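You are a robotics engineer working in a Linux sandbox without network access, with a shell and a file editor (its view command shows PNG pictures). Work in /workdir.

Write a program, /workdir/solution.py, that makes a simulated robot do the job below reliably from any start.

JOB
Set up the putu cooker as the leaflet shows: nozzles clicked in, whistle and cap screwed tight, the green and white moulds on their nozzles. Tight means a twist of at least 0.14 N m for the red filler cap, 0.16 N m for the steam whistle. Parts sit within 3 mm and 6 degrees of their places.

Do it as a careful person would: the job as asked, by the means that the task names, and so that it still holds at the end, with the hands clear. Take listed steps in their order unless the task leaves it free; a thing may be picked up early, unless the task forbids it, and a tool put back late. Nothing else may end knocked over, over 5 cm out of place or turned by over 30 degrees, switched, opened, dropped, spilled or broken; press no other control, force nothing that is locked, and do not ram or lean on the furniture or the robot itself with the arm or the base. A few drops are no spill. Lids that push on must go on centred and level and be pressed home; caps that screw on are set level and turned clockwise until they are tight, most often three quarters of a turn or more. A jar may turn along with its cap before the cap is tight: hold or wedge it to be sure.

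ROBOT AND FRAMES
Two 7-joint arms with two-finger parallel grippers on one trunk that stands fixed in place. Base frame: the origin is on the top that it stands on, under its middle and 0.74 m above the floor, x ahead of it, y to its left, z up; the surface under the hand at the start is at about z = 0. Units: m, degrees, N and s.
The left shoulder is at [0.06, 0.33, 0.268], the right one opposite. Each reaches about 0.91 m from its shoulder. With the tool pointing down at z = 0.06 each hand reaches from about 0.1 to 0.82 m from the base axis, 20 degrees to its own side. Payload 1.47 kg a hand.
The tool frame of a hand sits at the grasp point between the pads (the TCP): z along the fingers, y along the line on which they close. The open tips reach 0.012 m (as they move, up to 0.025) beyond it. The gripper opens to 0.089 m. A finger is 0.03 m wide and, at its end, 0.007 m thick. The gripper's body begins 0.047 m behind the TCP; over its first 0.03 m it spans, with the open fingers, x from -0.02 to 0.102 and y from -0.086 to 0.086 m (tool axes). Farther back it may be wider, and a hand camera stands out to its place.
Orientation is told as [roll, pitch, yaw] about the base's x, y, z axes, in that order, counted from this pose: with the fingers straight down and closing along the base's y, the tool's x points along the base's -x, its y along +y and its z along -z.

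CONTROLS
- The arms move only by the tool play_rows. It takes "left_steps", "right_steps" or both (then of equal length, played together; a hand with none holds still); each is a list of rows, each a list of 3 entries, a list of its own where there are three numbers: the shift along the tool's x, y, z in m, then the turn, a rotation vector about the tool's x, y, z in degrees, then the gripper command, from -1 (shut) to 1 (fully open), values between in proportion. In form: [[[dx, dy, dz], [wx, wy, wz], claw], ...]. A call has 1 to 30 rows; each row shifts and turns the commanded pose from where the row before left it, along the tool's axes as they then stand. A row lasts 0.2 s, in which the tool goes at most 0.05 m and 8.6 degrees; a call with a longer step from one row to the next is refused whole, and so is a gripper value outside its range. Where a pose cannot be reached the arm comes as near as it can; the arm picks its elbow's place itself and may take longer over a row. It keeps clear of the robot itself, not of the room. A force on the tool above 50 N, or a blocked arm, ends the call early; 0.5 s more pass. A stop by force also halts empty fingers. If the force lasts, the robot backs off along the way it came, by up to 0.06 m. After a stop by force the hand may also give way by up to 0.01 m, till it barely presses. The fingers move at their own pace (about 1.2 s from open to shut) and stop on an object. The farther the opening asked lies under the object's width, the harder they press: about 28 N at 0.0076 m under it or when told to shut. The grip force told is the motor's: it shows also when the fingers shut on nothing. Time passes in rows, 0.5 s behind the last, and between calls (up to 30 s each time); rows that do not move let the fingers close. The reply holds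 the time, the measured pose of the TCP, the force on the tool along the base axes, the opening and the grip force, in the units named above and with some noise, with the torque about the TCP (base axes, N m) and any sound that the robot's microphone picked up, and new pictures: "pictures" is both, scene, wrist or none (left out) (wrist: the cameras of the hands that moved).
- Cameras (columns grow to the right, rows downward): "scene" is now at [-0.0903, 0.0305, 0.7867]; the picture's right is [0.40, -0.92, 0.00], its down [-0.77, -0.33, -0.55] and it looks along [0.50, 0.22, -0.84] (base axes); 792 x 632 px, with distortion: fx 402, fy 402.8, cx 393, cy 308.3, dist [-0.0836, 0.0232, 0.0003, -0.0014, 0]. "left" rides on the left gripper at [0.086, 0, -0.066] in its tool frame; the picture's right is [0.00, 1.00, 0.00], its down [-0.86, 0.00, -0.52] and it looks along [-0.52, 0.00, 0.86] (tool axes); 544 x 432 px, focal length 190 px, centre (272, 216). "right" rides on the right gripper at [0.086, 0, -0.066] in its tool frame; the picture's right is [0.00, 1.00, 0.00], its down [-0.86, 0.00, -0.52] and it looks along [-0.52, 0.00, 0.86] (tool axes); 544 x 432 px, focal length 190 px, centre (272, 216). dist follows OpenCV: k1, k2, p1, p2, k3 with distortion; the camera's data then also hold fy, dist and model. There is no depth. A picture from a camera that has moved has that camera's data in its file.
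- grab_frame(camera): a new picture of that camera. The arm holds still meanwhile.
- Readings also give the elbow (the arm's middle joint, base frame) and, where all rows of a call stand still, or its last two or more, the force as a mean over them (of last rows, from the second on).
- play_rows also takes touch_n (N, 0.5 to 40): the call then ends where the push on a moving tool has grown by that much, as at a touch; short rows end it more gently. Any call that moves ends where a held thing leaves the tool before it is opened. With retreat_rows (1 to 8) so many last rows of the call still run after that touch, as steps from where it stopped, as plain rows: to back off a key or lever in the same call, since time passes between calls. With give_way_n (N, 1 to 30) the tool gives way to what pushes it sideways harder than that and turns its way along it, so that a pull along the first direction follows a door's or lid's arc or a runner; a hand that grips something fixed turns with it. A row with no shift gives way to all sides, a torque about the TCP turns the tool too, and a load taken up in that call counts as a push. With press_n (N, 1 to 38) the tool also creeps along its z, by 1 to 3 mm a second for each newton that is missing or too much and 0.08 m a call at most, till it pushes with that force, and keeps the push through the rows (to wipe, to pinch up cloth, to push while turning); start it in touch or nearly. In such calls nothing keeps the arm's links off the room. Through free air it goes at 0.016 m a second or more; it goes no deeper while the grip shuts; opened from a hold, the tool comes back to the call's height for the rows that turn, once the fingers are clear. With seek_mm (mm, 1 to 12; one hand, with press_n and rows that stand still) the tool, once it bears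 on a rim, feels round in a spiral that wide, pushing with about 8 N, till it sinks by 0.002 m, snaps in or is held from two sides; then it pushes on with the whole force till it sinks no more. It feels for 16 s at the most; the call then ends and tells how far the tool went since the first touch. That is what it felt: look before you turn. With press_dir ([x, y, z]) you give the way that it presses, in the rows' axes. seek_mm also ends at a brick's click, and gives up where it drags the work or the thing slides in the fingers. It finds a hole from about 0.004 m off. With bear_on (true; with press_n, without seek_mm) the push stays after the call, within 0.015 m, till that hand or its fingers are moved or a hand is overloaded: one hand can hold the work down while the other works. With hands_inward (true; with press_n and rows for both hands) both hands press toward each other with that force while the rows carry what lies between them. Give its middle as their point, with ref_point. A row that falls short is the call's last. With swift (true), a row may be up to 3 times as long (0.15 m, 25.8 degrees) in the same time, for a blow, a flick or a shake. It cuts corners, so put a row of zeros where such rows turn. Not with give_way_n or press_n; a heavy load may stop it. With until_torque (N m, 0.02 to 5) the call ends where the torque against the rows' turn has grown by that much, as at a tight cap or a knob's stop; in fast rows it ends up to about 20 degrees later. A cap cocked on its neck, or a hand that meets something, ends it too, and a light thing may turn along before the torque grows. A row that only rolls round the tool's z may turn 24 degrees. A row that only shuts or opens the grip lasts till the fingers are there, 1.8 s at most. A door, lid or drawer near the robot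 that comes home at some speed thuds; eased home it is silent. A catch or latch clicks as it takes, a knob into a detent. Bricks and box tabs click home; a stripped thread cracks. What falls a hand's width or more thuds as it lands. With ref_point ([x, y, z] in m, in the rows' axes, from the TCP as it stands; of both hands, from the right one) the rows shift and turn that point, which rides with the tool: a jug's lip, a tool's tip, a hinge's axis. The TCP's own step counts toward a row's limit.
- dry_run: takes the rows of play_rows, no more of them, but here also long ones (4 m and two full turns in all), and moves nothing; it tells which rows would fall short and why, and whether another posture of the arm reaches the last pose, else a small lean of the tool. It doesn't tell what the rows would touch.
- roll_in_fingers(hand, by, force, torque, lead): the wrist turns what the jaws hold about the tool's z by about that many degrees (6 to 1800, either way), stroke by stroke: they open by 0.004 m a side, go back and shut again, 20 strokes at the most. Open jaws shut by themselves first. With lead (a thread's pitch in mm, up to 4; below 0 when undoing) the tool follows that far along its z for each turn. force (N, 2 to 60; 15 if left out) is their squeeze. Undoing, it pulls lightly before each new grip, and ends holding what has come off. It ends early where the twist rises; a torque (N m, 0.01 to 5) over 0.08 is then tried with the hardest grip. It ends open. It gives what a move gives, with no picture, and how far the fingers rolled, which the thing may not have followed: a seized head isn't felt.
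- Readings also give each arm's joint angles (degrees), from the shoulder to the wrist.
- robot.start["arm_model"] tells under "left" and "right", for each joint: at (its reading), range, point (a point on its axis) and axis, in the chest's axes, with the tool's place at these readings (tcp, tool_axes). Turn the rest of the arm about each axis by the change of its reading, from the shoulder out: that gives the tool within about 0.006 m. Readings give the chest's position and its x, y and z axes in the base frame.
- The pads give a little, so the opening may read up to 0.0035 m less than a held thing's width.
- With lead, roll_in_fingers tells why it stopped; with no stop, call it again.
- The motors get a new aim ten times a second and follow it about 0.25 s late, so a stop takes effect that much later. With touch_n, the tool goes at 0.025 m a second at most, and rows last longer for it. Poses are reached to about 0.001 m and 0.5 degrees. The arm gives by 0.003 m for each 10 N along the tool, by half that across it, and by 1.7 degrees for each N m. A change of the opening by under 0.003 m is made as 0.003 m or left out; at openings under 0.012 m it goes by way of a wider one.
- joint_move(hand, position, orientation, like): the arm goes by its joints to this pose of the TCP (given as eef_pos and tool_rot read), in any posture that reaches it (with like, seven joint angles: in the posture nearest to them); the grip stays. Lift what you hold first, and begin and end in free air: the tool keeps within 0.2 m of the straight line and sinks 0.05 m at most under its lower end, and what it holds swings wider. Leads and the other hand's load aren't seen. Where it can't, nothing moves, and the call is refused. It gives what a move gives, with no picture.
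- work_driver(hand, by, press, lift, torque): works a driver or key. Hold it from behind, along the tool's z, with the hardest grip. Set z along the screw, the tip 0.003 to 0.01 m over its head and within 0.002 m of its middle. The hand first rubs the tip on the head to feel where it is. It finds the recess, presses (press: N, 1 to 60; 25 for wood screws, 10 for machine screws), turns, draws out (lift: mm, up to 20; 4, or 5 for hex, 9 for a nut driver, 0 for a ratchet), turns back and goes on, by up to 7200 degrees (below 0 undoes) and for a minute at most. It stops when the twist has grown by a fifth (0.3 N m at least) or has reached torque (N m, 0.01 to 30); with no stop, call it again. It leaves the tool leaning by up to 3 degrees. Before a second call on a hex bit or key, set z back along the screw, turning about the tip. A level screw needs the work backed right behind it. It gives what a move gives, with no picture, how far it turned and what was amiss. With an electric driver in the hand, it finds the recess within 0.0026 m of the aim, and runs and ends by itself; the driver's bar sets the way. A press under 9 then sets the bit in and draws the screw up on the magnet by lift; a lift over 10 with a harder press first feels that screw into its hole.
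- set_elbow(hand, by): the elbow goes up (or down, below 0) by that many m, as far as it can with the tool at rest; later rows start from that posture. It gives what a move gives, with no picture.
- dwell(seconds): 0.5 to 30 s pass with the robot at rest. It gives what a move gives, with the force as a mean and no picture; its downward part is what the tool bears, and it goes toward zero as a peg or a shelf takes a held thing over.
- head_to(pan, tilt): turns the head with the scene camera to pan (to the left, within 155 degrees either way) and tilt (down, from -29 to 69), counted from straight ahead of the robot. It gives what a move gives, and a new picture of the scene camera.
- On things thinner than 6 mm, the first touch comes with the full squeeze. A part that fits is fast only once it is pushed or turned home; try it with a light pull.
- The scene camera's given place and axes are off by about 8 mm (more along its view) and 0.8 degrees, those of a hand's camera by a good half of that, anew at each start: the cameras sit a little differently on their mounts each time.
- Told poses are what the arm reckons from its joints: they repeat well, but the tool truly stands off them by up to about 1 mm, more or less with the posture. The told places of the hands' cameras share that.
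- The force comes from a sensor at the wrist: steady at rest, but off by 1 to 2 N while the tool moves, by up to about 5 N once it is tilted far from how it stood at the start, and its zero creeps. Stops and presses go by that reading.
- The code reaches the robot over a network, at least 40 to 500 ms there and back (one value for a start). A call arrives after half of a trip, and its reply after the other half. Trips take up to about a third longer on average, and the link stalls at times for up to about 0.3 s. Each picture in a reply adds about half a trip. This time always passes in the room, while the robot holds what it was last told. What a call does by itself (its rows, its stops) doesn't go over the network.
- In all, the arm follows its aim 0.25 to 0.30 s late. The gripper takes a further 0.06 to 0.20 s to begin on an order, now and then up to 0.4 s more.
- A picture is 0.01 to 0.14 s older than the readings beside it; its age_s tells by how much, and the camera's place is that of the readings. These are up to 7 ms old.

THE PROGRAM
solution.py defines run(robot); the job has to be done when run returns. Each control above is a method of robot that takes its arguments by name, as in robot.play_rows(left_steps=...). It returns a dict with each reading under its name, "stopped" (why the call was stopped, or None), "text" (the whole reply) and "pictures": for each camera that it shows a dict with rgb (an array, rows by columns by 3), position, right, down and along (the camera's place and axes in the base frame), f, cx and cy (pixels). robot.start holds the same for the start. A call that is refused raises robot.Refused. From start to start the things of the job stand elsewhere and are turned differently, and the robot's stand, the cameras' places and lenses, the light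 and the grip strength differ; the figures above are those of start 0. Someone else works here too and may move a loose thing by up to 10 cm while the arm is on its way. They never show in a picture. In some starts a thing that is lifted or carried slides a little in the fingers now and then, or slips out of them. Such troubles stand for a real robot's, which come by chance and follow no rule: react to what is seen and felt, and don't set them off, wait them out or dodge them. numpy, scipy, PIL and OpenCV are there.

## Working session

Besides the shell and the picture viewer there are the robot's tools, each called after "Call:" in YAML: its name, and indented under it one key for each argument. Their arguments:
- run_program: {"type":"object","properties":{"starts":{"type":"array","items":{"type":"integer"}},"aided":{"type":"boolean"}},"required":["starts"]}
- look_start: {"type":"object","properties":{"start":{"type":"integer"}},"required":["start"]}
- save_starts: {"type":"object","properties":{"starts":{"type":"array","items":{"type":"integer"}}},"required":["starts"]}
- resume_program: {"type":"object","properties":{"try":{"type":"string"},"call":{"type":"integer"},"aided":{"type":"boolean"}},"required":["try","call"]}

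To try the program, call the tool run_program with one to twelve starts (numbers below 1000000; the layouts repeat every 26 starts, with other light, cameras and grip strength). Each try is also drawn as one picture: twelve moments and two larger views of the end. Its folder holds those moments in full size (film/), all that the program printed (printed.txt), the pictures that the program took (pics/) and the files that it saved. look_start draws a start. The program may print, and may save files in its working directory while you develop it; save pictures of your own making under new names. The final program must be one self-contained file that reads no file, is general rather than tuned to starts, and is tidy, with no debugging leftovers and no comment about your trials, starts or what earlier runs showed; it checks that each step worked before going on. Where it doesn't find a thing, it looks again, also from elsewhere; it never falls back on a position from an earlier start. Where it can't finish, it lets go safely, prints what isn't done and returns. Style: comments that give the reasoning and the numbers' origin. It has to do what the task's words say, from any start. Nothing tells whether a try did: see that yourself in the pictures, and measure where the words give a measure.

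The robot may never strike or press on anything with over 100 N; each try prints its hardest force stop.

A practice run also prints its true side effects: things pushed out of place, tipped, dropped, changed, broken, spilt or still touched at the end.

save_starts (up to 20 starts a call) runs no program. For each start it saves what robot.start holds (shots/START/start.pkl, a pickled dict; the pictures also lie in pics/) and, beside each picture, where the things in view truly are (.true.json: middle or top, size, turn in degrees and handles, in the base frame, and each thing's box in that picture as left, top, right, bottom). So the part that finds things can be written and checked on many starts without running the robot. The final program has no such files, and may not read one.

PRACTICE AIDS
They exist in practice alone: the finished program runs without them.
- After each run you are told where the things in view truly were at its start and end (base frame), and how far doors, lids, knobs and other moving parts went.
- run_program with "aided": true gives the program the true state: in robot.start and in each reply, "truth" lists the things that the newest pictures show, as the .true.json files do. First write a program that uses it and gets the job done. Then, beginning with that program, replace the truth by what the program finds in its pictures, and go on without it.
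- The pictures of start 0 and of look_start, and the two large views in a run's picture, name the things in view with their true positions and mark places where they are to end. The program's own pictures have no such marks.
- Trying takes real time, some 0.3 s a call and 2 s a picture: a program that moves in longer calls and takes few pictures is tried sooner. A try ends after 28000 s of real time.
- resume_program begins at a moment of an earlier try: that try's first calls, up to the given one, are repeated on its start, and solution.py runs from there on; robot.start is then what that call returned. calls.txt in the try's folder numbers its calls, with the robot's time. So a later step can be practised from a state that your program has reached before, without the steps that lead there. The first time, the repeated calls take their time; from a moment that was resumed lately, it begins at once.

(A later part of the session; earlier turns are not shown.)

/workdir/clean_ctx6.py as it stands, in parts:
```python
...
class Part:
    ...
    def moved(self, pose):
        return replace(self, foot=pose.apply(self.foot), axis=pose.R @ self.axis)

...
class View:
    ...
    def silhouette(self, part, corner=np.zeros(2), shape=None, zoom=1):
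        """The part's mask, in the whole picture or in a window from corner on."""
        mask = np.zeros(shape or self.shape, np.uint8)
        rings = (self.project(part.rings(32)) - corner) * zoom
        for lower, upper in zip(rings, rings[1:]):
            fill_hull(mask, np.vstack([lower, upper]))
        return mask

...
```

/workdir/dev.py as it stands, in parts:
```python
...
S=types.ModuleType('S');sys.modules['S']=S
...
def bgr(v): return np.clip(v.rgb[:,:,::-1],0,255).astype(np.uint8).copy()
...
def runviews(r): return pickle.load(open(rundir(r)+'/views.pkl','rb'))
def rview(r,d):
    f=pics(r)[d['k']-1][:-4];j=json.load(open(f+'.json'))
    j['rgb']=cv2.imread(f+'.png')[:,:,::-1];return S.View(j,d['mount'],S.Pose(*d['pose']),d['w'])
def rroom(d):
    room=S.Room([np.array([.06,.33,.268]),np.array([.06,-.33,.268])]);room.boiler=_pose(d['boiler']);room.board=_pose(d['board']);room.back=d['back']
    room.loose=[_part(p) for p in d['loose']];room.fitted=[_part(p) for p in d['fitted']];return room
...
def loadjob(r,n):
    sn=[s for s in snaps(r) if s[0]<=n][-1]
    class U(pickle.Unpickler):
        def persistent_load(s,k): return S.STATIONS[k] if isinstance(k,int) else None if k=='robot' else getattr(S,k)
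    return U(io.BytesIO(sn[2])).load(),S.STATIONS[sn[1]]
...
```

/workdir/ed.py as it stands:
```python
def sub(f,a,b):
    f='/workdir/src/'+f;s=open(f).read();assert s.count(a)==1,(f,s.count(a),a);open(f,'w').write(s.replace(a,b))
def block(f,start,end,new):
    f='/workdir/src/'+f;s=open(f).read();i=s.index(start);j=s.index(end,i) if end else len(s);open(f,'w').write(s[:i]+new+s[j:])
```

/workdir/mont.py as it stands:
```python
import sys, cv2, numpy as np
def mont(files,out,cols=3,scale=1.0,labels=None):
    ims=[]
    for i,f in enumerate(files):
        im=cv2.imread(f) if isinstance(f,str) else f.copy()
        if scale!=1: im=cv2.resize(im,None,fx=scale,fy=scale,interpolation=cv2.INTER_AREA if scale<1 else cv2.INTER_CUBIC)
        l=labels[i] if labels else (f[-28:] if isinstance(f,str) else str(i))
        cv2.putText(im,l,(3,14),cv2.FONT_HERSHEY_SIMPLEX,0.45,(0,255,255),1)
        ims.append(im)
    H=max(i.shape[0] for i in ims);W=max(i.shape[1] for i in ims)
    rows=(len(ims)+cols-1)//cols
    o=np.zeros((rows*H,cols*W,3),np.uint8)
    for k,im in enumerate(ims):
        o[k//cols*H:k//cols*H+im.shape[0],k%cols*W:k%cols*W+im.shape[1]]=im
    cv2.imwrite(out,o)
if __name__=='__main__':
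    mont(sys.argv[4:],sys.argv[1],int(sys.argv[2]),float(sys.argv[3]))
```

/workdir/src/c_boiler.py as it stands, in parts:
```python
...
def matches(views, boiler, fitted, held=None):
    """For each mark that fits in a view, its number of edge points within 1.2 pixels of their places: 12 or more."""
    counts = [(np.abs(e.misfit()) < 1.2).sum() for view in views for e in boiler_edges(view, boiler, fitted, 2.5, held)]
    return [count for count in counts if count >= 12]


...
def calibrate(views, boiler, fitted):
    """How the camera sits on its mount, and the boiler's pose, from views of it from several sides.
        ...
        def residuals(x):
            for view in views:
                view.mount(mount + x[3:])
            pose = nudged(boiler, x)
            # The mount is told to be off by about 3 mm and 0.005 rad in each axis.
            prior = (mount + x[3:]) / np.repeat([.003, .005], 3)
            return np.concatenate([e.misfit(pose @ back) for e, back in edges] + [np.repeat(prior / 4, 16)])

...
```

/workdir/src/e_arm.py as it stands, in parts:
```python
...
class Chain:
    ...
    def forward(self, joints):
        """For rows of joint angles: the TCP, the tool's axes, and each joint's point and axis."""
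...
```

Call:
run_program:
  starts: [10,2,5,7]
  aided: true

```text
start 10: the program ran to its end; ended at 1895 s after 1081 calls; force stops 0; side effects: none; picture: runs/031_start10/film.png
truly, at the start (base frame, m): putu boiler middle [0.331, 0.001, 0.052], turned 177.0 degrees; bamboo mould of green dough middle [0.369, -0.238, 0.042], turned -103.0 degrees; bamboo mould of white dough middle [0.447, -0.256, 0.042], turned -103.0 degrees; bamboo mould of white dough middle [0.429, -0.334, 0.042], turned -103.0 degrees; bamboo mould of green dough middle [0.351, -0.315, 0.042], turned -103.0 degrees; steam nozzle middle [0.449, 0.383, 0.029], turned 150.0 degrees; steam nozzle middle [0.357, 0.195, 0.029], turned -168.0 degrees; steam nozzle middle [0.358, 0.38, 0.029], turned -111.0 degrees; steam nozzle middle [0.427, 0.241, 0.029], turned 40.0 degrees; red filler cap middle [0.209, 0.233, 0.019], turned -166.0 degrees; steam whistle middle [0.209, 0.352, 0.021], turned -68.0 degrees; packed snack box middle [0.651, 0.25, 0.229], turned -90.0 degrees; nozzle board middle [0.345, 0.276, 0.012], turned -88.0 degrees; packed snack box middle [0.661, 0.248, 0.174], turned -92.0 degrees; leaflet middle [0.641, -0.133, 0.133], turned -93.0 degrees; mould tray middle [0.399, -0.286, 0.007], turned -103.0 degrees
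truly, at the end (base frame, m): putu boiler middle [0.331, 0.001, 0.052], turned 177.0 degrees; bamboo mould of green dough middle [0.33, -0.04, 0.14], turned 136.0 degrees; bamboo mould of white dough middle [0.401, -0.043, 0.14], turned -74.0 degrees; bamboo mould of white dough middle [0.429, -0.334, 0.042], turned -103.0 degrees; bamboo mould of green dough middle [0.406, 0.036, 0.14], turned -89.0 degrees; steam nozzle middle [0.405, 0.036, 0.106], turned -105.0 degrees; steam nozzle middle [0.577, 0.095, 0.017], turned -150.0 degrees; steam nozzle middle [0.329, -0.039, 0.106], turned -158.0 degrees; red filler cap middle [0.262, 0.047, 0.094], turned -13.0 degrees; steam whistle middle [0.257, -0.04, 0.121], turned -114.0 degrees; red checked towel middle [0.101, -0.682, 0.023], its own corners [[0.197, -0.628, 0.01], [0.129, -0.706, 0.001], [0.009, -0.77, 0.001], [0.134, -0.628, 0.02]], 20% lying open
cap: the arm was stopped on its way: the held thing left the tool
cap: it doesn't go onto its station
cap: the arm was stopped on its way: out of reach
cap: the arm was stopped on its way: out of reach
cap: the arm was stopped on its way: out of reach
whistle: the arm was stopped on its way: the held thing left the tool
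nozzle: the arm was stopped on its way: the held thing left the tool
nozzle: there is no way to get at it
nozzle: there is no way to get at it
nozzle: there is no way to get at it
nozzle: there is no way to get at it
nozzle: there is no way to get at it
nozzle: there is no way to get at it
nozzle: there is no way to get at it
nozzle: there is no way to get at it
nozzle: there is no way to get at it
nozzle: there is no way to get at it
nozzle: there is no way to get at it
nozzle: there is no way to get at it
green mould: the arm was stopped on its way: the held thing left the tool
not done: the nozzle at [ 0.   -0.04] from the boiler's middle
not done: the white mould at [ 0.   -0.04] from the boiler's middle

start 2: the program ran to its end; ended at 2059 s after 1062 calls; force stops 0; side effects: none; picture: runs/031_start2/film.png
truly, at the start (base frame, m): putu boiler middle [0.344, 0.082, 0.052], turned -93.0 degrees; bamboo mould of green dough middle [0.383, -0.127, 0.042], turned -91.0 degrees; bamboo mould of white dough middle [0.463, -0.129, 0.042], turned -91.0 degrees; bamboo mould of white dough middle [0.461, -0.209, 0.042], turned -91.0 degrees; bamboo mould of green dough middle [0.381, -0.207, 0.042], turned -91.0 degrees; steam nozzle middle [0.336, 0.276, 0.029], turned 94.0 degrees; steam nozzle middle [0.237, 0.369, 0.029], turned 165.0 degrees; steam nozzle middle [0.203, 0.258, 0.029], turned 65.0 degrees; red filler cap middle [0.486, 0.438, 0.017], turned -71.0 degrees; steam whistle middle [0.455, 0.26, 0.021], turned -35.0 degrees; packed snack box middle [0.651, 0.35, 0.229], turned -90.0 degrees; packed snack box middle [0.661, 0.348, 0.174], turned -92.0 degrees; packed snack box middle [0.655, 0.546, 0.174], turned -87.0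 degrees; nozzle board middle [0.335, 0.375, 0.012], turned -90.0 degrees; packed snack box middle [0.66, 0.404, 0.028], turned -92.0 degrees; leaflet middle [0.642, -0.075, 0.133], turned -94.0 degrees
truly, at the end (base frame, m): putu boiler middle [0.344, 0.082, 0.052], turned -93.0 degrees; bamboo mould of green dough middle [0.265, -0.078, 0.018], turned -119.0 degrees; bamboo mould of white dough middle [0.388, 0.152, 0.14], turned -76.0 degrees; bamboo mould of white dough middle [0.305, 0.085, 0.14], turned 30.0 degrees; bamboo mould of green dough middle [0.384, 0.08, 0.14], turned 89.0 degrees; steam nozzle middle [0.387, 0.152, 0.106], turned -103.0 degrees; steam nozzle middle [0.384, 0.08, 0.106], turned -119.0 degrees; steam nozzle middle [0.136, 0.286, 0.017], turned 2.0 degrees; steam nozzle middle [0.304, 0.084, 0.106], turned -101.0 degrees; red filler cap middle [0.298, 0.013, 0.094], turned 82.0 degrees; steam whistle middle [0.385, 0.008, 0.121], turned 98.0 degrees; red checked towel middle [0.101, -0.582, 0.023], its own corners [[0.197, -0.528, 0.01], [0.129, -0.606, 0.001], [0.009, -0.67, 0.001], [0.134, -0.528, 0.02]], 20% lying open
cap: there is no free way for the arm
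cap: the arm was stopped on its way: the held thing left the tool
nozzle: the arm was stopped on its way: the held thing left the tool
nozzle: the fingers didn't close on it as they should
nozzle: there is no way to get at it
nozzle: it slipped out of the fingers
nozzle: there is no way to get at it
nozzle: there is no way to get at it
nozzle: there is no way to get at it
nozzle: there is no way to get at it
nozzle: there is no way to get at it
nozzle: there is no way to get at it
nozzle: there is no way to get at it
nozzle: there is no way to get at it
nozzle: there is no way to get at it
nozzle: there is no way to get at it
nozzle: there is no way to get at it
nozzle: there is no way to get at it
nozzle: there is no way to get at it
nozzle: there is no way to get at it
nozzle: there is no way to get at it
nozzle: there is no way to get at it
nozzle: there is no way to get at it
nozzle: there is no way to get at it
nozzle: there is no way to get at it
green mould: the arm was stopped on its way: the held thing left the tool
white mould: the arm was stopped on its way: the held thing left the tool
white mould: it isn't to be seen anywhere on the top
not done: the nozzle at [-0.072 -0.04 ] from the boiler's middle
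not done: the green mould at [-0.072 -0.04 ] from the boiler's middle

start 5: the program ran to its end; ended at 5375 s after 2751 calls; force stops 0; side effects: none; picture: runs/031_start5/film.png
truly, at the start (base frame, m): putu boiler middle [0.341, 0.04, 0.052], turned -22.0 degrees; bamboo mould of green dough middle [0.398, -0.163, 0.042], turned -93.0 degrees; bamboo mould of white dough middle [0.478, -0.167, 0.042], turned -93.0 degrees; bamboo mould of white dough middle [0.474, -0.247, 0.042], turned -93.0 degrees; bamboo mould of green dough middle [0.394, -0.242, 0.042], turned -93.0 degrees; steam nozzle middle [0.278, 0.262, 0.029], turned 42.0 degrees; steam nozzle middle [0.347, 0.22, 0.029], turned -101.0 degrees; steam nozzle middle [0.429, 0.437, 0.029], turned -111.0 degrees; steam nozzle middle [0.374, 0.302, 0.029], turned -172.0 degrees; red filler cap middle [0.46, 0.357, 0.019], turned 43.0 degrees; steam whistle middle [0.183, 0.34, 0.019], turned -179.0 degrees; packed snack box middle [0.651, 0.3, 0.229], turned -90.0 degrees; packed snack box middle [0.661, 0.298, 0.174], turned -92.0 degrees; packed snack box middle [0.654, 0.496, 0.174], turned -87.0 degrees; nozzle board middle [0.324, 0.321, 0.012], turned -93.0 degrees; packed snack box middle [0.66, 0.354, 0.028], turned -92.0 degrees
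truly, at the end (base frame, m): putu boiler middle [0.341, 0.04, 0.052], turned -22.0 degrees; bamboo mould of green dough middle [0.356, 0.077, 0.14], turned -123.0 degrees; bamboo mould of white dough middle [0.326, 0.002, 0.14], turned -153.0 degrees; bamboo mould of white dough middle [0.29, 0.104, 0.14], turned 72.0 degrees; bamboo mould of green dough middle [0.513, -0.016, 0.018], turned 88.0 degrees; steam nozzle middle [0.356, 0.077, 0.106], turned 12.0 degrees; steam nozzle middle [0.289, 0.104, 0.106], turned 140.0 degrees; steam nozzle middle [0.326, 0.003, 0.106], turned -46.0 degrees; steam nozzle middle [0.259, 0.029, 0.106], turned -119.0 degrees; red filler cap middle [0.392, -0.026, 0.094], turned 72.0 degrees; steam whistle middle [0.425, 0.055, 0.121], turned -172.0 degrees; red checked towel middle [0.101, -0.631, 0.023], its own corners [[0.197, -0.578, 0.01], [0.129, -0.656, 0.001], [0.009, -0.72, 0.001], [0.134, -0.578, 0.02]], 20% lying open
cap: the arm was stopped on its way: the held thing left the tool
whistle: the arm was stopped on its way: the held thing left the tool
whistle: the arm was stopped on its way: out of reach
whistle: the arm was stopped on its way: out of reach
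nozzle: the arm was stopped on its way: the held thing left the tool
white mould: the arm was stopped on its way: the held thing left the tool
green mould: the arm was stopped on its way: the held thing left the tool
green mould: there is no way to get at it
green mould: there is no way to get at it
green mould: there is no way to get at it
green mould: it isn't to be seen anywhere on the top
green mould: it isn't to be seen anywhere on the top
green mould: there is no way to get at it
green mould: there is no way to get at it
green mould: there is no way to get at it
green mould: there is no way to get at it
green mould: there is no way to get at it
green mould: there is no way to get at it
green mould: there is no way to get at it
green mould: there is no way to get at it
green mould: there is no way to get at it
green mould: there is no way to get at it
green mould: it isn't to be seen anywhere on the top
green mould: it isn't to be seen anywhere on the top
green mould: it isn't to be seen anywhere on the top
green mould: it isn't to be seen anywhere on the top
green mould: it isn't to be seen anywhere on the top
green mould: it isn't to be seen anywhere on the top
green mould: it isn't to be seen anywhere on the top
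green mould: it isn't to be seen anywhere on the top
not done: the green mould at [-0.072 -0.04 ] from the boiler's middle

start 7: the program ran to its end; ended at 4857 s after 2534 calls; force stops 0; side effects: none; picture: runs/031_start7/film.png
truly, at the start (base frame, m): putu boiler middle [0.368, 0.095, 0.052], turned -85.0 degrees; bamboo mould of green dough middle [0.383, -0.133, 0.042], turned -83.0 degrees; bamboo mould of white dough middle [0.462, -0.124, 0.042], turned -83.0 degrees; bamboo mould of white dough middle [0.472, -0.203, 0.042], turned -83.0 degrees; bamboo mould of green dough middle [0.393, -0.213, 0.042], turned -83.0 degrees; steam nozzle middle [0.299, 0.3, 0.029], turned -114.0 degrees; steam nozzle middle [0.238, 0.254, 0.029], turned -93.0 degrees; steam nozzle middle [0.184, 0.425, 0.019], turned -125.0 degrees; steam nozzle middle [0.317, 0.499, 0.029], turned 53.0 degrees; red filler cap middle [0.419, 0.474, 0.019], turned 92.0 degrees; steam whistle middle [0.434, 0.283, 0.021], turned 126.0 degrees; mould tray middle [0.427, -0.168, 0.007], turned -83.0 degrees; leaflet middle [0.642, 0.0, 0.133], turned -89.0 degrees; packed snack box middle [0.651, 0.35, 0.229], turned -90.0 degrees; nozzle board middle [0.335, 0.375, 0.012], turned -90.0 degrees; packed snack box middle [0.661, 0.348, 0.174], turned -92.0 degrees
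truly, at the end (base frame, m): putu boiler middle [0.367, 0.095, 0.052], turned -86.0 degrees; bamboo mould of green dough middle [0.408, 0.098, 0.14], turned -150.0 degrees; bamboo mould of white dough middle [0.402, 0.17, 0.14], turned 157.0 degrees; bamboo mould of white dough middle [0.329, 0.091, 0.14], turned 91.0 degrees; bamboo mould of green dough middle [0.372, 0.112, 0.102], turned -14.0 degrees; steam nozzle middle [0.407, 0.098, 0.106], turned -33.0 degrees; steam nozzle middle [0.402, 0.17, 0.106], turned 42.0 degrees; steam nozzle middle [0.327, 0.092, 0.106], turned -43.0 degrees; steam nozzle middle [0.322, 0.164, 0.106], turned -39.0 degrees; red filler cap middle [0.331, 0.02, 0.094], turned 119.0 degrees; steam whistle middle [0.417, 0.027, 0.121], turned 84.0 degrees; red checked towel middle [0.101, -0.582, 0.023], its own corners [[0.197, -0.528, 0.01], [0.129, -0.606, 0.001], [0.009, -0.67, 0.001], [0.134, -0.528, 0.02]], 20% lying open
cap: the arm was stopped on its way: the held thing left the tool
whistle: the arm was stopped on its way: the held thing left the tool
nozzle: the arm was stopped on its way: the held thing left the tool
green mould: the arm was stopped on its way: the held thing left the tool
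green mould: it slipped out of the fingers
green mould: it doesn't stay in sight
green mould: it doesn't stay in sight
green mould: it doesn't stay in sight
green mould: it doesn't stay in sight
green mould: the arm was stopped on its way: the held thing left the tool
white mould: it doesn't stand on its station
green mould: it doesn't stand on its station
green mould: it doesn't stand on its station
green mould: it slipped out of the fingers
green mould: the arm was stopped on its way: stopped in row 4 (right hand): the held thing left the tool; the commanded pose is now the measured one
green mould: there is no way to get at it
green mould: it doesn't stay in sight
green mould: it doesn't stay in sight
green mould: it doesn't stay in sight
green mould: it doesn't stay in sight
green mould: there is no way to get at it
green mould: there is no way to get at it
green mould: there is no way to get at it
green mould: it doesn't stay in sight
white mould: it doesn't stand on its station
white mould: it doesn't stay in sight
white mould: it doesn't stay in sight
white mould: the fingers met something
white mould: it doesn't stand on its station
white mould: it doesn't stay in sight
white mould: it doesn't stay in sight
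white mould: it doesn't stay in sight
white mould: it doesn't stay in sight
white mould: it doesn't stay in sight
white mould: it doesn't stay in sight
white mould: it doesn't stay in sight
not done: the green mould at [-0.072 -0.04 ] from the boiler's middle
not done: the white mould at [ 0.   -0.04] from the boiler's middle
```

```bash
cd /workdir; python3 sm.py 031_start10 150 | grep -v "no way to get\|held thing left\|thud" | head -48
```

```text
== 031_start10
[52 p17 93s] INJECT drop cap [0.2555 0.1079 0.1513] 0.66
[71 p24 121s] found cap [0.2613 0.2107 0.0281] 34 err[-0.7 -0.3  1.1] tilt 34.0/148
[82 p26 138s]  sight () True prior err[ 0.5 -0.4  0.8] tilt 0.1/179 score 1.0 dfoot [-0.5  0.  -0.3] dpitch -0.5 err[ 0.1 -0.1  1.2] tilt 0.5/179 B[0.
[86 p27 143s]  sight (0.0987,) True prior err[ 0.2  0.  -0.3] tilt 0.4/180 score 0.98 dfoot [-0.9 -0.1  0. ] dpitch -0.8 err[-0.6  0.6 -0.2] tilt 0.5/
[196 p27 270s] SETBACK  w 0.0368 cap it doesn't go onto its station @ ['_deliver', 'deliver', 'set_on']
[199 p27 276s]    REFUSED joint_move it found no way there; nothing moved [ 79.  25.   0. 100.  -6.  77. 167.] from [ 60.   5.   8. 108.  -5.  81. 118
[203 p27 280s]    STOPPED short ['row 1 (row 1: the arm would meet the other arm; short by 0.01 m and 3.0 degrees)']
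[203 p27 280s] SETBACK  w 0.0368 cap the arm was stopped on its way: out of reach @ ['_deliver', 'deliver', 'lay_aside', 'put_down', 'travel']
[207 p27 287s]  relayed [ 0.1765 -0.1203  0.0167] 146
[216 p30 298s] found cap [ 0.1787 -0.1117  0.0093] 155 err[-0.3 -0.7  0.3] tilt 154.9/180
   pecks 29
[223 p31 313s]  closed ROUGH left w 0.0368 pitch -157 cost 4.1 lean 6 [ 77.  15.  -2. 137.  -6.  22. -26.]
[228 p31 322s]  relayed [ 0.2163 -0.1398  0.0092] 160
[250 p35 357s]  closed ROUGH left w 0.0368 pitch -180 cost 4.1 lean 0 [ 70.  23.   1. 123.  -0.  34. -78.]
[255 p35 366s]  relayed [ 0.2171 -0.1403  0.0093] 179
[264 p38 376s] found cap [ 0.2169 -0.14    0.0089] 179 err[-0.1  0.  -0.1] tilt 178.9/180
[272 p39 392s]  closed  left w 0.0368 pitch 160 cost 0.57 lean 18 [ 69.  35.   1. 100.   4.  63.   9.]
[282 p39 412s]  relayed [ 0.137  -0.1594  0.018 ] 90
[290 p42 423s] found cap [ 0.1365 -0.1556  0.0191] 89 err[-0.5  0.4  0.1] tilt 89.2/90
[299 p43 443s]  closed  left w 0.036 pitch 100 cost 0.0 lean 10 [  76.   23.    2.  121.   14.   39. -114.]
[303 p43 454s]  relayed [ 0.2174 -0.1399  0.0192] 90
[320 p46 476s] found cap [ 0.2204 -0.1404  0.02  ] 89 err[-0.6 -0.4  1. ] tilt 89.3/90
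[322 p46 480s]    REFUSED joint_move it found no way there; nothing moved [ 76.  49.   0.  64.  -7.  95. -12.] from [71. 33.  3. 93. -5. 69. 53.]
[324 p46 482s]    STOPPED short ['row 2 (row 2: the arm would meet the other arm; short by 0.0 m and 3.0 degrees)']
[324 p46 482s] SETBACK  w 0.0484 cap the arm was stopped on its way: out of reach @ ['pick_up', 'come_over', 'travel']
[334 p49 495s] found cap [ 0.2203 -0.14    0.0199] 90 err[-0.7 -0.   0.9] tilt 89.9/90
[339 p49 503s]    STOPPED short ['row 2 (row 2: the arm would meet the other arm; short by 0.019 m and 0.0 degrees)']
[339 p49 503s] SETBACK  w 0.0484 cap the arm was stopped on its way: out of reach @ ['pick_up', 'come_over', 'travel']
[339 p49 503s]    REFUSED joint_move it found no way there; nothing moved [ 62.  41.  21.  80. -19.  83.  -8.] from [ 58.  55.  32.  59. -28. 102.  -3
[340 p49 504s]    STOPPED short ['row 1 (row 1: the arm would meet the other arm; short by 0.006 m and 2.0 degrees)']
[340 p49 504s]    REFUSED joint_move it found no way there; nothing moved [ 64.  34.  16.  88. -14.  76.  26.] from [ 58.  55.  32.  59. -28. 102.  -3
[341 p49 505s]    STOPPED short ['row 1 (row 1: the arm would meet the other arm; short by 0.007 m and 4.0 degrees)']
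[341 p49 505s]    REFUSED joint_move it found no way there; nothing moved [ 63.  42.  21.  79. -19.  83.  47.] from [ 58.  55.  32.  59. -28. 102.  -3
[342 p49 506s]    STOPPED short ['row 1 (row 1: the arm would meet the other arm; short by 0.006 m and 6.0 degrees)']
[363 p56 536s] found cap [ 0.2203 -0.1401  0.0192] 90 err[-0.7 -0.1  0.2] tilt 90.1/90
[370 p57 549s]  closed ROUGH left w 0.0172 pitch -117 cost 1.4 lean 15 [ 77.  22.  -2. 125. -27.  32. -82.]
[374 p57 557s]  relayed [ 0.2167 -0.1397  0.0188] 91
[383 p60 569s] found cap [ 0.2159 -0.1405  0.0197] 90 err[-0.1  0.5  0.7] tilt 89.6/90
[391 p61 583s]  closed  left w 0.036 pitch 70 cost 1.1 lean 20 [66. 36.  2. 98.  6. 64. 19.]
[435 p65 737s]  rolled 941 41 [0.2614 0.0467 0.1131] True
[450 p70 766s] found whistle [0.1768 0.3255 0.012 ] 96 err[0.8 0.5 1. ] tilt 95.5/96
[456 p70 784s]  PUSHED whistle [0.1768 0.3255 0.012 ] -> [0.189  0.3551 0.012 ]
[465 p73 796s] found whistle [0.1667 0.3655 0.0114] 96 err[-0.3  0.5  0.4] tilt 96.4/96
[472 p74 810s]  closed  left w 0.0156 pitch 70 cost 1.07 lean 26 [ -3. -24.  -1. 177. -10.  52. -10.]
[476 p74 818s] INJECT drop whistle [0.3381 0.07   0.2382] 0.68
[497 p81 848s] found whistle [0.3949 0.1126 0.0124] 96 err[-0.1 -0.4  1.4] tilt 95.6/96
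[504 p82 863s]  closed ROUGH left w 0.0604 pitch 166 cost 6.96 lean 15 [ 29.   9.  -0. 145.  35.  27.  73.]
```

```bash
cd /workdir && python3 sm.py 031_start2 150 | grep -v "no way to get\|held thing left\|thud" | awk '{k=$4 $5; if(k=="foundnozzle"){n++; if(n>5) next} print}' | head -40
```

```text
== 031_start2
[47 p16 88s] found cap [0.4849 0.4379 0.0173] 31 err[-1.1 -0.1  0.3] tilt 30.6/30
[48 p16 91s] SETBACK  w 0.0487 cap there is no free way for the arm @ ['pick_up', 'come_over', 'travel', 'plan_travel']
[59 p19 107s] found cap [0.485  0.438  0.0173] 31 err[-1.   0.   0.3] tilt 31.4/30
[73 p20 134s]  closed  left w 0.0364 pitch -40 cost 1.0 lean 12 [  -7.   11.   -6.  142.  -20.   19. -163.]
[76 p20 140s] INJECT drop cap [0.3772 0.3903 0.3091] 0.16
[140 p32 327s]  rolled 862 62 [0.2988 0.0125 0.1138] True
[161 p37 374s] found whistle [0.4554 0.2607 0.0217] 99 err[0.4 0.7 0.7] tilt 98.8/99
[168 p38 389s]  closed  left w 0.0269 pitch -100 cost 0.35 lean 1 [  4.   4.   4. 148.   1.  27. 148.]
[177 p38 410s]  relayed [0.4156 0.4217 0.0232] 95
[187 p41 423s] found whistle [0.4116 0.4221 0.0213] 97 err[0.6 0.1 0.3] tilt 96.5/96
[200 p42 448s]  closed  left w 0.016 pitch -20 cost 1.37 lean 76 [ -48.   46.    4.  106.   40.   95. -160.]
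[208 p43 464s]  sight () True prior err[-0.3  0.8  0.4] tilt 0.3/1 score 0.5 dfoot [-0.   0.   0.3] dpitch 0.1 err[-0.3  0.7  0.1] tilt 0.3/1 B[0.3447
[246 p46 626s]  rolled 1101 1 [0.3854 0.0078 0.1187] True
[328 p62 790s] INJECT drop nozzle [0.2864 0.1043 0.3209] 0.6
[345 p69 816s] found nozzle [0.1444 0.2979 0.0178] 34 err[ 0.4 -0.1  0.8] tilt 33.7/35
[358 p70 838s]    STOPPED short ["row 14 (row 14: the arm would meet the robot's body; short by 0.005 m and 0.0 degrees)"]
[362 p70 846s] SETBACK  w 0.0347 nozzle the fingers didn't close on it as they should @ ['pick_up']
[380 p73 872s] found nozzle [0.1425 0.2961 0.0183] 33 err[0.5 0.1 1.3] tilt 33.0/35
[398 p77 910s]  closed ROUGH left w 0.0344 pitch 0 cost 3.75 lean 10 [-10. -29.  -1. 176.  -3.  42. -98.]
[403 p77 923s]  relayed [0.3952 0.3222 0.0301] 0
[410 p80 931s] found nozzle [0.1431 0.2959 0.0185] 34 err[ 1.1 -0.1  1.5] tilt 34.1/35
[418 p81 946s] SETBACK  w 0.0 nozzle it slipped out of the fingers @ ['pick_up', 'carry']
[489 p98 1065s] found nozzle [0.1367 0.2857 0.0181] 32 err[ 0.7 -0.3  1.1] tilt 31.9/35
[501 p101 1090s] found nozzle [0.1366 0.2856 0.018 ] 34 err[ 0.6 -0.4  1. ] tilt 34.1/35
[531 p107 1156s]  PUSHED nozzle [0.1863 0.4856 0.0184] -> [0.1878 0.5551 0.0184]
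[777 p179 1596s] INJECT drop mould [ 0.3458 -0.0657  0.2113] 0.26
[876 p199 1763s] INJECT drop mould [0.3376 0.0295 0.2258] 0.78
[995 p243 1939s] SETBACK  w 0.0476 white mould it isn't to be seen anywhere on the top @ ['pick_up', 'find', 'search']
[1012 p248 1967s] found white mould [ 0.3318 -0.3772  0.0172] 90 err[ 1.8 -1.2  0.2] tilt 90.0/90
[1019 p249 1979s]  closed  right w 0.0347 pitch 80 cost 0.19 lean 10 [ -11.  -18.    5.  178.  -20.   13. -124.]
[1062 p258 2059s] end cpu 197
```

```bash
cd /workdir && python3 sm.py 031_start5 140 | grep -v "no way to get\|held thing left\|thud\|REFUSED" | awk '/INJECT drop mould/{f=1} f' | head -14;  python3 sm.py 031_start7 140 | grep -v "no way to get\|held thing left\|thud\|REFUSED" | awk '/INJECT drop mould/{f=1} f' | head -24; python3 sm.py 031_start5 140 | grep "short" | head -3
```

```text
[730 p143 1711s] INJECT drop mould [0.3423 0.0064 0.2509] 0.66
[754 p152 1757s] found white mould [0.3852 0.018  0.103 ] 90 err[-1.8  0.   0. ] tilt 89.7/90
[763 p153 1783s]  closed ROUGH right w 0.0353 pitch -89 cost 4.89 lean 10 [  48.   16.    2.  114.   -6.   60. -113.]
[771 p153 1805s]  relayed [ 0.2974 -0.1005  0.0184] 90
[860 p171 1980s] INJECT drop mould [ 0.3326 -0.0789  0.262 ] 0.55
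[891 p180 2039s] found green mould [ 0.5151 -0.0169  0.0176] 91 err[ 2.1 -0.9 -0.4] tilt 90.5/91
[914 p185 2084s] found green mould [ 0.5153 -0.0169  0.0178] 90 err[ 2.3 -0.9 -0.2] tilt 90.4/91
[936 p190 2126s] found green mould [ 0.5151 -0.017   0.018 ] 91 err[ 2.1 -1.  -0. ] tilt 90.7/91
[1024 p216 2286s]    STOPPED play_rows stopped in row 2 (left hand): the arm was blocked (arm near the other arm); the commanded pose is now
[1025 p216 2287s]    STOPPED short ['row 1 (row 1: the arm would meet the other arm; short by 0.019 m and 0.0 degrees)']
[1082 p236 2391s] SETBACK  w 0.0269 green mould it isn't to be seen anywhere on the top @ ['pick_up', 'find', 'search']
[1156 p257 2535s]    STOPPED short ['row 2 (row 2: the arm would meet the other arm; short by 0.015 m and 0.0 degrees)']
[1157 p257 2538s]    STOPPED short ['row 1 (row 1: the arm would meet the other arm; short by 0.008 m and 2.0 degrees)']
[1158 p257 2540s]    STOPPED short ['row 1 (row 1: the arm would meet the other arm; short by 0.005 m and 4.0 degrees)']
[558 p119 1257s] INJECT drop mould [0.3681 0.0844 0.2326] 0.79
[637 p139 1403s] SETBACK  w 0.0 green mould it slipped out of the fingers @ ['pick_up', 'carry']
[672 p155 1463s] SETBACK  w 0.0 green mould it doesn't stay in sight @ ['pick_up', 'find']
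[851 p233 1784s] INJECT drop mould [0.2489 0.0288 0.3118] 0.6
[941 p269 1936s] found green mould [ 0.2704 -0.003   0.0181] 90 err[0.4 2.  0.1] tilt 90.5/91
[951 p270 1963s]  closed ROUGH right w 0.0756 pitch 81 cost 6.82 lean 15 [ 55.   7.   2. 151. -44.  16. -96.]
[957 p270 1974s]  relayed [0.2258 0.0357 0.0178] 89
[970 p275 1991s] found green mould [0.2245 0.037  0.0182] 92 err[-0.5  2.   0.2] tilt 91.6/91
[978 p276 2006s]  closed  right w 0.036 pitch 60 cost 1.6 lean 34 [ 59.   5.   8. 150. 143.   9.  -0.]
[1024 p284 2090s]  sight () False prior err[-0.3 -0.  -1.7] tilt 0.2/0 score 0.55 dfoot [0.3 0.5 0.5] dpitch -0.0 err[ 0.3 -0.2 -2.2] tilt 0
[1035 p287 2110s]  sight () True prior err[-0.2 -0.6 -2. ] tilt 0.2/0 score 0.55 dfoot [0.1 0.5 0.2] dpitch 0.0 err[ 0.3 -0.9 -2.2] tilt 0.2
[1045 p289 2130s]  inspect white mould 0.1022 score 0.42 err[-1.3  0.1 -2.5] tilt 0.0/0 B[0.3664 0.0968] -83.27 err[-0.6  1.8]
[1051 p291 2140s] SETBACK  w 0.0485 white mould it doesn't stand on its station @ ['inspect']
[1100 p310 2223s]  sight () True prior err[ 0.6 -0.8 -2.4] tilt 0.1/0 score 0.45 dfoot [ 0.  0. -0.] dpitch 0.0 err[ 0.6 -0.8 -2.4] tilt 0.1
[1114 p314 2246s] SETBACK  w 0.0485 green mould it doesn't stand on its station @ ['inspect']
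[1166 p332 2339s]  inspect green mould 0.1029 score 0.41 err[ 0.1  1.1 -1.8] tilt 0.0/0 B[0.3683 0.0948] -83.84 err[ 1.3 -0.2]
[1171 p334 2348s] SETBACK  w 0.0475 green mould it doesn't stand on its station @ ['inspect']
[1188 p339 2381s]  sight () True prior err[ 0.2 -0.7 23.8] tilt 0.0/1 score 0.44 dfoot [ 0.   0.1 -0.1] dpitch -0.1 err[ 0.1 -0.7 24. ] tilt
[1192 p340 2387s]  sight (None,) True prior err[ 0.4 -1.2 23.6] tilt 0.1/1 score 0.43 dfoot [ 0.1  0.3 -0.3] dpitch -0.2 err[ 0.2 -1.5 24. ]
[1246 p340 2497s] SETBACK  w 0.0 green mould it slipped out of the fingers @ ['_deliver', 'deliver', 'set_on', 'carry']
[1312 p364 2605s] found green mould [0.3483 0.1206 0.1132] 107 err[-2.7  1.6  2.2] tilt 107.0/105
   pecks 14
[1321 p365 2634s]  closed ROUGH right w 0.0347 pitch -112 cost 6.1 lean 20 [ 48.  12.  14. 125. -28.  29. -36.]
[1376 p384 2733s] found green mould [0.3721 0.1114 0.1039] 87 err[ 0.1 -1.6  1.9] tilt 86.8/90
[260 p54 624s]    STOPPED short ['row 2 (row 2: the arm would meet the other arm; short by 0.002 m and 5.0 degrees)']
[278 p57 659s]    STOPPED short ['row 2 (row 2: the arm would meet the other arm; short by 0.002 m and 5.0 degrees)']
[1025 p216 2287s]    STOPPED short ['row 1 (row 1: the arm would meet the other arm; short by 0.019 m and 0.0 degrees)']
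```

```bash
cd /workdir && cat t18.py
```

```text
from dev import *
r=sys.argv[1];V=runviews(r);lo,hi=int(sys.argv[2]),int(sys.argv[3]);at=np.array(eval(sys.argv[4]))
ims=[]
for d in V:
    if lo<=d['k']<=hi:
        v=rview(r,d);room=rroom(d);im=bgr(v)
        hid=room.hidden(v,at,'nozzle',S.Part('nozzle',at-[0,0,.019],S.UP));cv2.drawContours(im,cv2.findContours(hid,1,1)[0],-1,(255,0,255),1)
        cv2.circle(im,tuple(v.project(at).astype(int).tolist()),30,(0,255,0),1);cv2.putText(im,f"{d['k']} {d['by'][-3:]}",(5,20),0,.5,(0,0,255),1);ims.append(im)
while len(ims)%3: ims.append(0*ims[0])
cv2.imwrite('m.png',np.vstack([np.hstack(ims[i:i+3]) for i in range(0,len(ims),3)]))
```

```bash
cd /workdir && cat > t31.py <<'EOF'
from dev import *
# t31.py RUN k1,k2,... [size zoom]: views with the believed loose parts and the true ones of interest
r=sys.argv[1];V={d['k']:d for d in runviews(r)};ims=[]
for k in eval(sys.argv[2]):
    d=V[k];v=rview(r,d);room=rroom(d);im=bgr(v)
    for p in room.loose+[q.moved(room.boiler) for q in room.fitted]: cv2.drawContours(im,cv2.findContours(v.silhouette(p),0,1)[0],-1,(255,255,0) if p in room.loose else (255,0,0),1)
    cv2.putText(im,f"{k} {d['by'][-4:]}",(5,20),0,.5,(0,0,255),1);ims.append(im)
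    if k==eval(sys.argv[2])[-1]: print([(t['name'][-20:],t['centre'],t['tilt']) for t in d['truth'] if 'bamboo' in t['name']],[(p.name,p.centre,round(p.tilt)) for p in room.loose])
while len(ims)%3: ims.append(0*ims[0])
cv2.imwrite('m.png',np.vstack([np.hstack(ims[i:i+3]) for i in range(0,len(ims),3)]))
EOF
sed -n '/INJECT drop mould/,$p' runs/031_start7/log.txt | head -14 | cut -c1-250; python3 t31.py 031_start7 "[120,121,123,141,142,143]"
```

```text
[558 p119 1257s] INJECT drop mould [0.3681 0.0844 0.2326] 0.79
[559 p119 1259s]    heard thud play_rows
[560 p119 1261s] SETBACK  w 0.0 green mould the arm was stopped on its way: the held thing left the tool @ ['_deliver', 'deliver', 'travel']
[569 p123 1274s]  searched [('green mould', [0.392, -0.213, 0.041], 0), ('white mould', [0.472, -0.204, 0.041], 0), ('green mould', [0.368, 0.084, 0.121], 0)]
[576 p126 1286s] found green mould [0.3686 0.0839 0.1207] 0 err[ 0.6 -0.1 -1.3] tilt 0.0/0
[583 p127 1301s]  closed  left w 0.036 pitch 0 cost 0.14 lean 0 [  36.   -8.    2.  140.    0.   49. -112.]
[586 p128 1305s]  sight () True prior err[ 0.2 -0.3 -1.3] tilt 0.1/0 score 0.71 dfoot [ 0.3 -0.1  0.3] dpitch -0.2 err[ 0.  -0.4 -1.6] tilt 0.3/0 B[0.3673 0.0946] -86.23 err[ 0.3 -0.4]
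[588 p128 1310s]   touch 3 False foot 0.1028 [-0.4  0.9  0.4]
[595 p130 1322s]  inspect green mould 0.1036 score 0.92 err[-0.3  0.7 -1.1] tilt 0.0/0 B[0.3678 0.0952] -86.29 err[0.8 0.2]
[619 p135 1364s] calibrate right True [-0.0025  0.0032  0.0039  0.0044  0.027  -0.04  ]
[627 p138 1379s] found green mould [ 0.3919 -0.2131  0.0397] 0 err[-1.1 -0.1 -2.3] tilt 0.0/0
[636 p139 1400s]    STOPPED play_rows stopped in row 5 (right hand): the held thing left the tool; the commanded pose is now the measured one
[637 p139 1403s] SETBACK  w 0.0 green mould it slipped out of the fingers @ ['pick_up', 'carry']
[645 p143 1415s]  searched [('white mould', [0.472, -0.199, 0.04], 0), ('green mould', [0.393, -0.211, 0.04], 0)]
[('mould of green dough', [0.408, 0.097, 0.14], 0), ('mould of white dough', [0.403, 0.17, 0.14], 0), ('mould of white dough', [0.472, -0.203, 0.042], 0), ('mould of green dough', [0.393, -0.211, 0.042], 0)] [('white mould', array([ 0.4711, -0.1993,  0.0393]), 0)]
```

View /workdir/m.png

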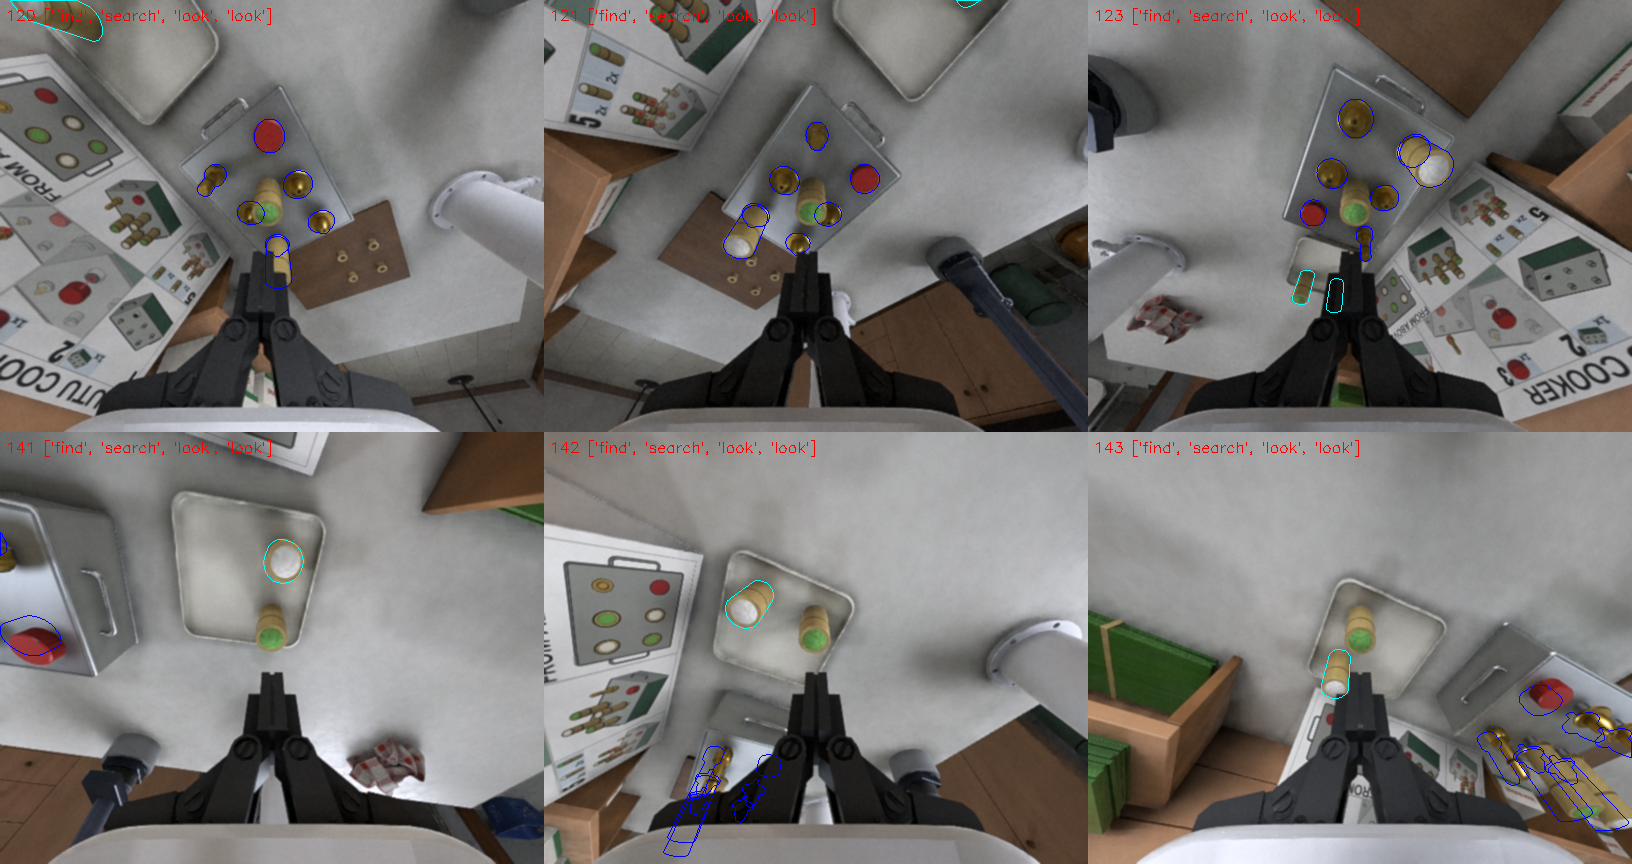

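```bash
cd /workdir && grep -h calibrate runs/03[1]*/log.txt runs/02[67]*/log.txt | cut -c1-120 | grep right | head -20; cat > t32.py <<'EOF'
from dev import *
from itertools import groupby
for r in sys.argv[1:]:
    V=runviews(r);C=[d for d in V if 'calibrate' in d['by']]
    for _,g in groupby(enumerate(C),lambda e:e[1]['k']-e[0]):
        D=[d for _,d in g][:5];room=rroom(D[0]);views=[rview(r,d) for d in D]
        tr=[t for d in D for t in d['truth'] if 'boiler' in t['name']][0]
        f=S.calibrate(views,room.boiler,room.fitted)
        print(r,D[0]['k'],D[0]['hand'],len(room.fitted),f and (f[0]*1e3).round(1),f and ((f[1].p-tr['centre'])[:2]*1e3).round(1),f and round(f[1].yaw,2),'was',round(room.boiler.yaw,2),tr['yaw'],f and [sum(S.matches([v],f[1],room.fitted)) for v in views])
EOF
python3 t32.py 031_start7 031_start5 | head -12; python3 - <<'EOF'
from ed import *
sub('c_boiler.py','''            # The mount is told to be off by about 3 mm and 0.005 rad in each axis.
''','''            # The mount is told to be off by about 3 mm and 0.005 rad in each axis. Only that tells
            # a turn of the camera from one of the boiler, so it comes in shares too small to be outliers.
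''')
sub('c_boiler.py','np.repeat(prior / 4, 16)','np.repeat(prior / 15, 450)')
EOF
echo; python3 t32.py 031_start7 031_start5 | head -12
```

```text
[913 p175 1648s] calibrate right True [-0.0018 -0.     -0.0062  0.0013 -0.0002  0.    ]
[842 p195 1705s] calibrate right True [ 0.0019 -0.0008 -0.0022 -0.005  -0.0053  0.0001]
[698 p139 1642s] calibrate right True [ 0.0002  0.0012 -0.0003  0.0029 -0.0051 -0.0023]
[619 p135 1364s] calibrate right True [-0.0025  0.0032  0.0039  0.0044  0.027  -0.04  ]
[428 p79 912s] calibrate right True [-0.0003  0.0004  0.0037 -0.0031  0.0048  0.002 ]
[994 p316 1871s] calibrate right True [ 0.0017 -0.0009 -0.0026 -0.0059 -0.0039 -0.0027]
[509 p113 1038s] calibrate right True [-0.0004  0.0052 -0.0047 -0.0051 -0.0013 -0.0012]
[491 p83 1167s] calibrate right True [-0.0001  0.0011 -0.0003  0.0019 -0.0042 -0.0022]
[569 p105 1161s] calibrate right True [-0.0033 -0.0035 -0.0013  0.0017  0.0094  0.0035]
[465 p100 1054s] calibrate right True [-0.0004  0.0031  0.0037  0.0039  0.0097 -0.0062]
[438 p89 1019s] calibrate right True [-0.0011  0.0006  0.0026  0.0055  0.0121  0.    ]
[522 p146 926s] calibrate right True [-0.0017 -0.     -0.0063  0.0006 -0.0004 -0.0005]
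[406 p78 866s] calibrate right True [ 0.0006 -0.0025 -0.0016 -0.0017  0.003   0.001 ]
[492 p99 1094s] calibrate right True [-0.0028  0.0056  0.0005  0.0038 -0.0004  0.0003]
[554 p110 1319s] calibrate right True [ 0.0025  0.0076 -0.0029 -0.0014 -0.0057 -0.0037]
[741 p128 1978s] calibrate right True [-0.0047  0.0019  0.0029  0.0021  0.0008  0.0015]
031_start7 5 left 0 [ 5.3 -5.6 -1.  -0.9  3.9  1.4] [-0.1 -0.1] -85.77 was -84.0 -85.0 [np.int64(168), np.int64(181), np.int64(196), np.int64(182), np.int64(159)]
031_start7 131 right 8 [ -2.5   3.2   3.9   4.4  27.  -40. ] [0.4 0. ] -83.64 was -86.29 -86.0 [np.int64(630), np.int64(438), np.int64(656), np.int64(655), np.int64(610)]
031_start5 5 left 0 [ 0.6 -1.5 -1.2 -5.6 -3.2 -2. ] [-0.4  0.2] -21.97 was -21.0 -22.0 [np.int64(188), np.int64(201), np.int64(192), np.int64(187), np.int64(156)]
031_start5 135 right 6 [ 0.2  1.2 -0.3  2.9 -5.1 -2.3] [ 0.1 -0.4] -21.68 was -21.98 -22.0 [np.int64(706), np.int64(664), np.int64(799), np.int64(825), np.int64(806)]

031_start7 5 left 0 [ 5.3 -5.5 -1.  -0.   3.8  1.2] [-0.1 -0.1] -85.77 was -84.0 -85.0 [np.int64(171), np.int64(178), np.int64(194), np.int64(183), np.int64(160)]
031_start7 131 right 8 [ 0.2  3.1  3.8  4.4  6.7 -5.3] [ 0.5 -0.1] -85.92 was -86.29 -86.0 [np.int64(621), np.int64(433), np.int64(611), np.int64(670), np.int64(612)]
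031_start5 5 left 0 [ 0.4 -1.3 -1.2 -4.2 -2.5 -1.6] [-0.4  0.2] -21.97 was -21.0 -22.0 [np.int64(187), np.int64(201), np.int64(193), np.int64(188), np.int64(156)]
031_start5 135 right 6 [ 0.1  1.2 -0.3  2.7 -4.5 -2.5] [ 0.1 -0.4] -21.65 was -21.98 -22.0 [np.int64(701), np.int64(665), np.int64(797), np.int64(824), np.int64(801)]
```

```bash
cd /workdir && cat > t33.py <<'EOF'
from dev import *
job,st=loadjob('031_start10',100);ch=job.arms[0].chain;o=job.arms[1].chain.shoulder
for q in ([58,55,32,59,-28,102,-3],[79,25,0,100,-6,77,167],[76,49,0,64,-7,95,-12],[71,33,3,93,-5,69,53],[76,23,2,121,14,39,-114],[69,35,1,100,4,63,9]):
    tcp,R,P,_=ch.forward(np.array([q],float));b=np.stack([P[0,3],(P[0,3]+P[0,5])/2,P[0,5],P[0,6],tcp[0]-.2*R[0,:,2],tcp[0]])
    print(q,np.linalg.norm((b-o)[:,:2],axis=1).round(3),b[:,2].round(2))
EOF
python3 t33.py
```

```text
[58, 55, 32, 59, -28, 102, -3] [0.436 0.287 0.19  0.186 0.181 0.218] [0.4  0.38 0.36 0.24 0.28 0.11]
[79, 25, 0, 100, -6, 77, 167] [0.493 0.338 0.197 0.178 0.162 0.228] [0.51 0.44 0.38 0.26 0.31 0.12]
[76, 49, 0, 64, -7, 95, -12] [0.417 0.265 0.165 0.173 0.166 0.209] [0.42 0.39 0.36 0.24 0.28 0.11]
[71, 33, 3, 93, -5, 69, 53] [0.471 0.329 0.218 0.2   0.194 0.222] [0.49 0.42 0.35 0.23 0.28 0.09]
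[76, 23, 2, 121, 14, 39, -114] [0.503 0.378 0.259 0.202 0.206 0.19 ] [0.52 0.4  0.29 0.18 0.23 0.04]
[69, 35, 1, 100, 4, 63, 9] [0.469 0.346 0.254 0.234 0.233 0.242] [0.48 0.38 0.29 0.17 0.22 0.03]
```

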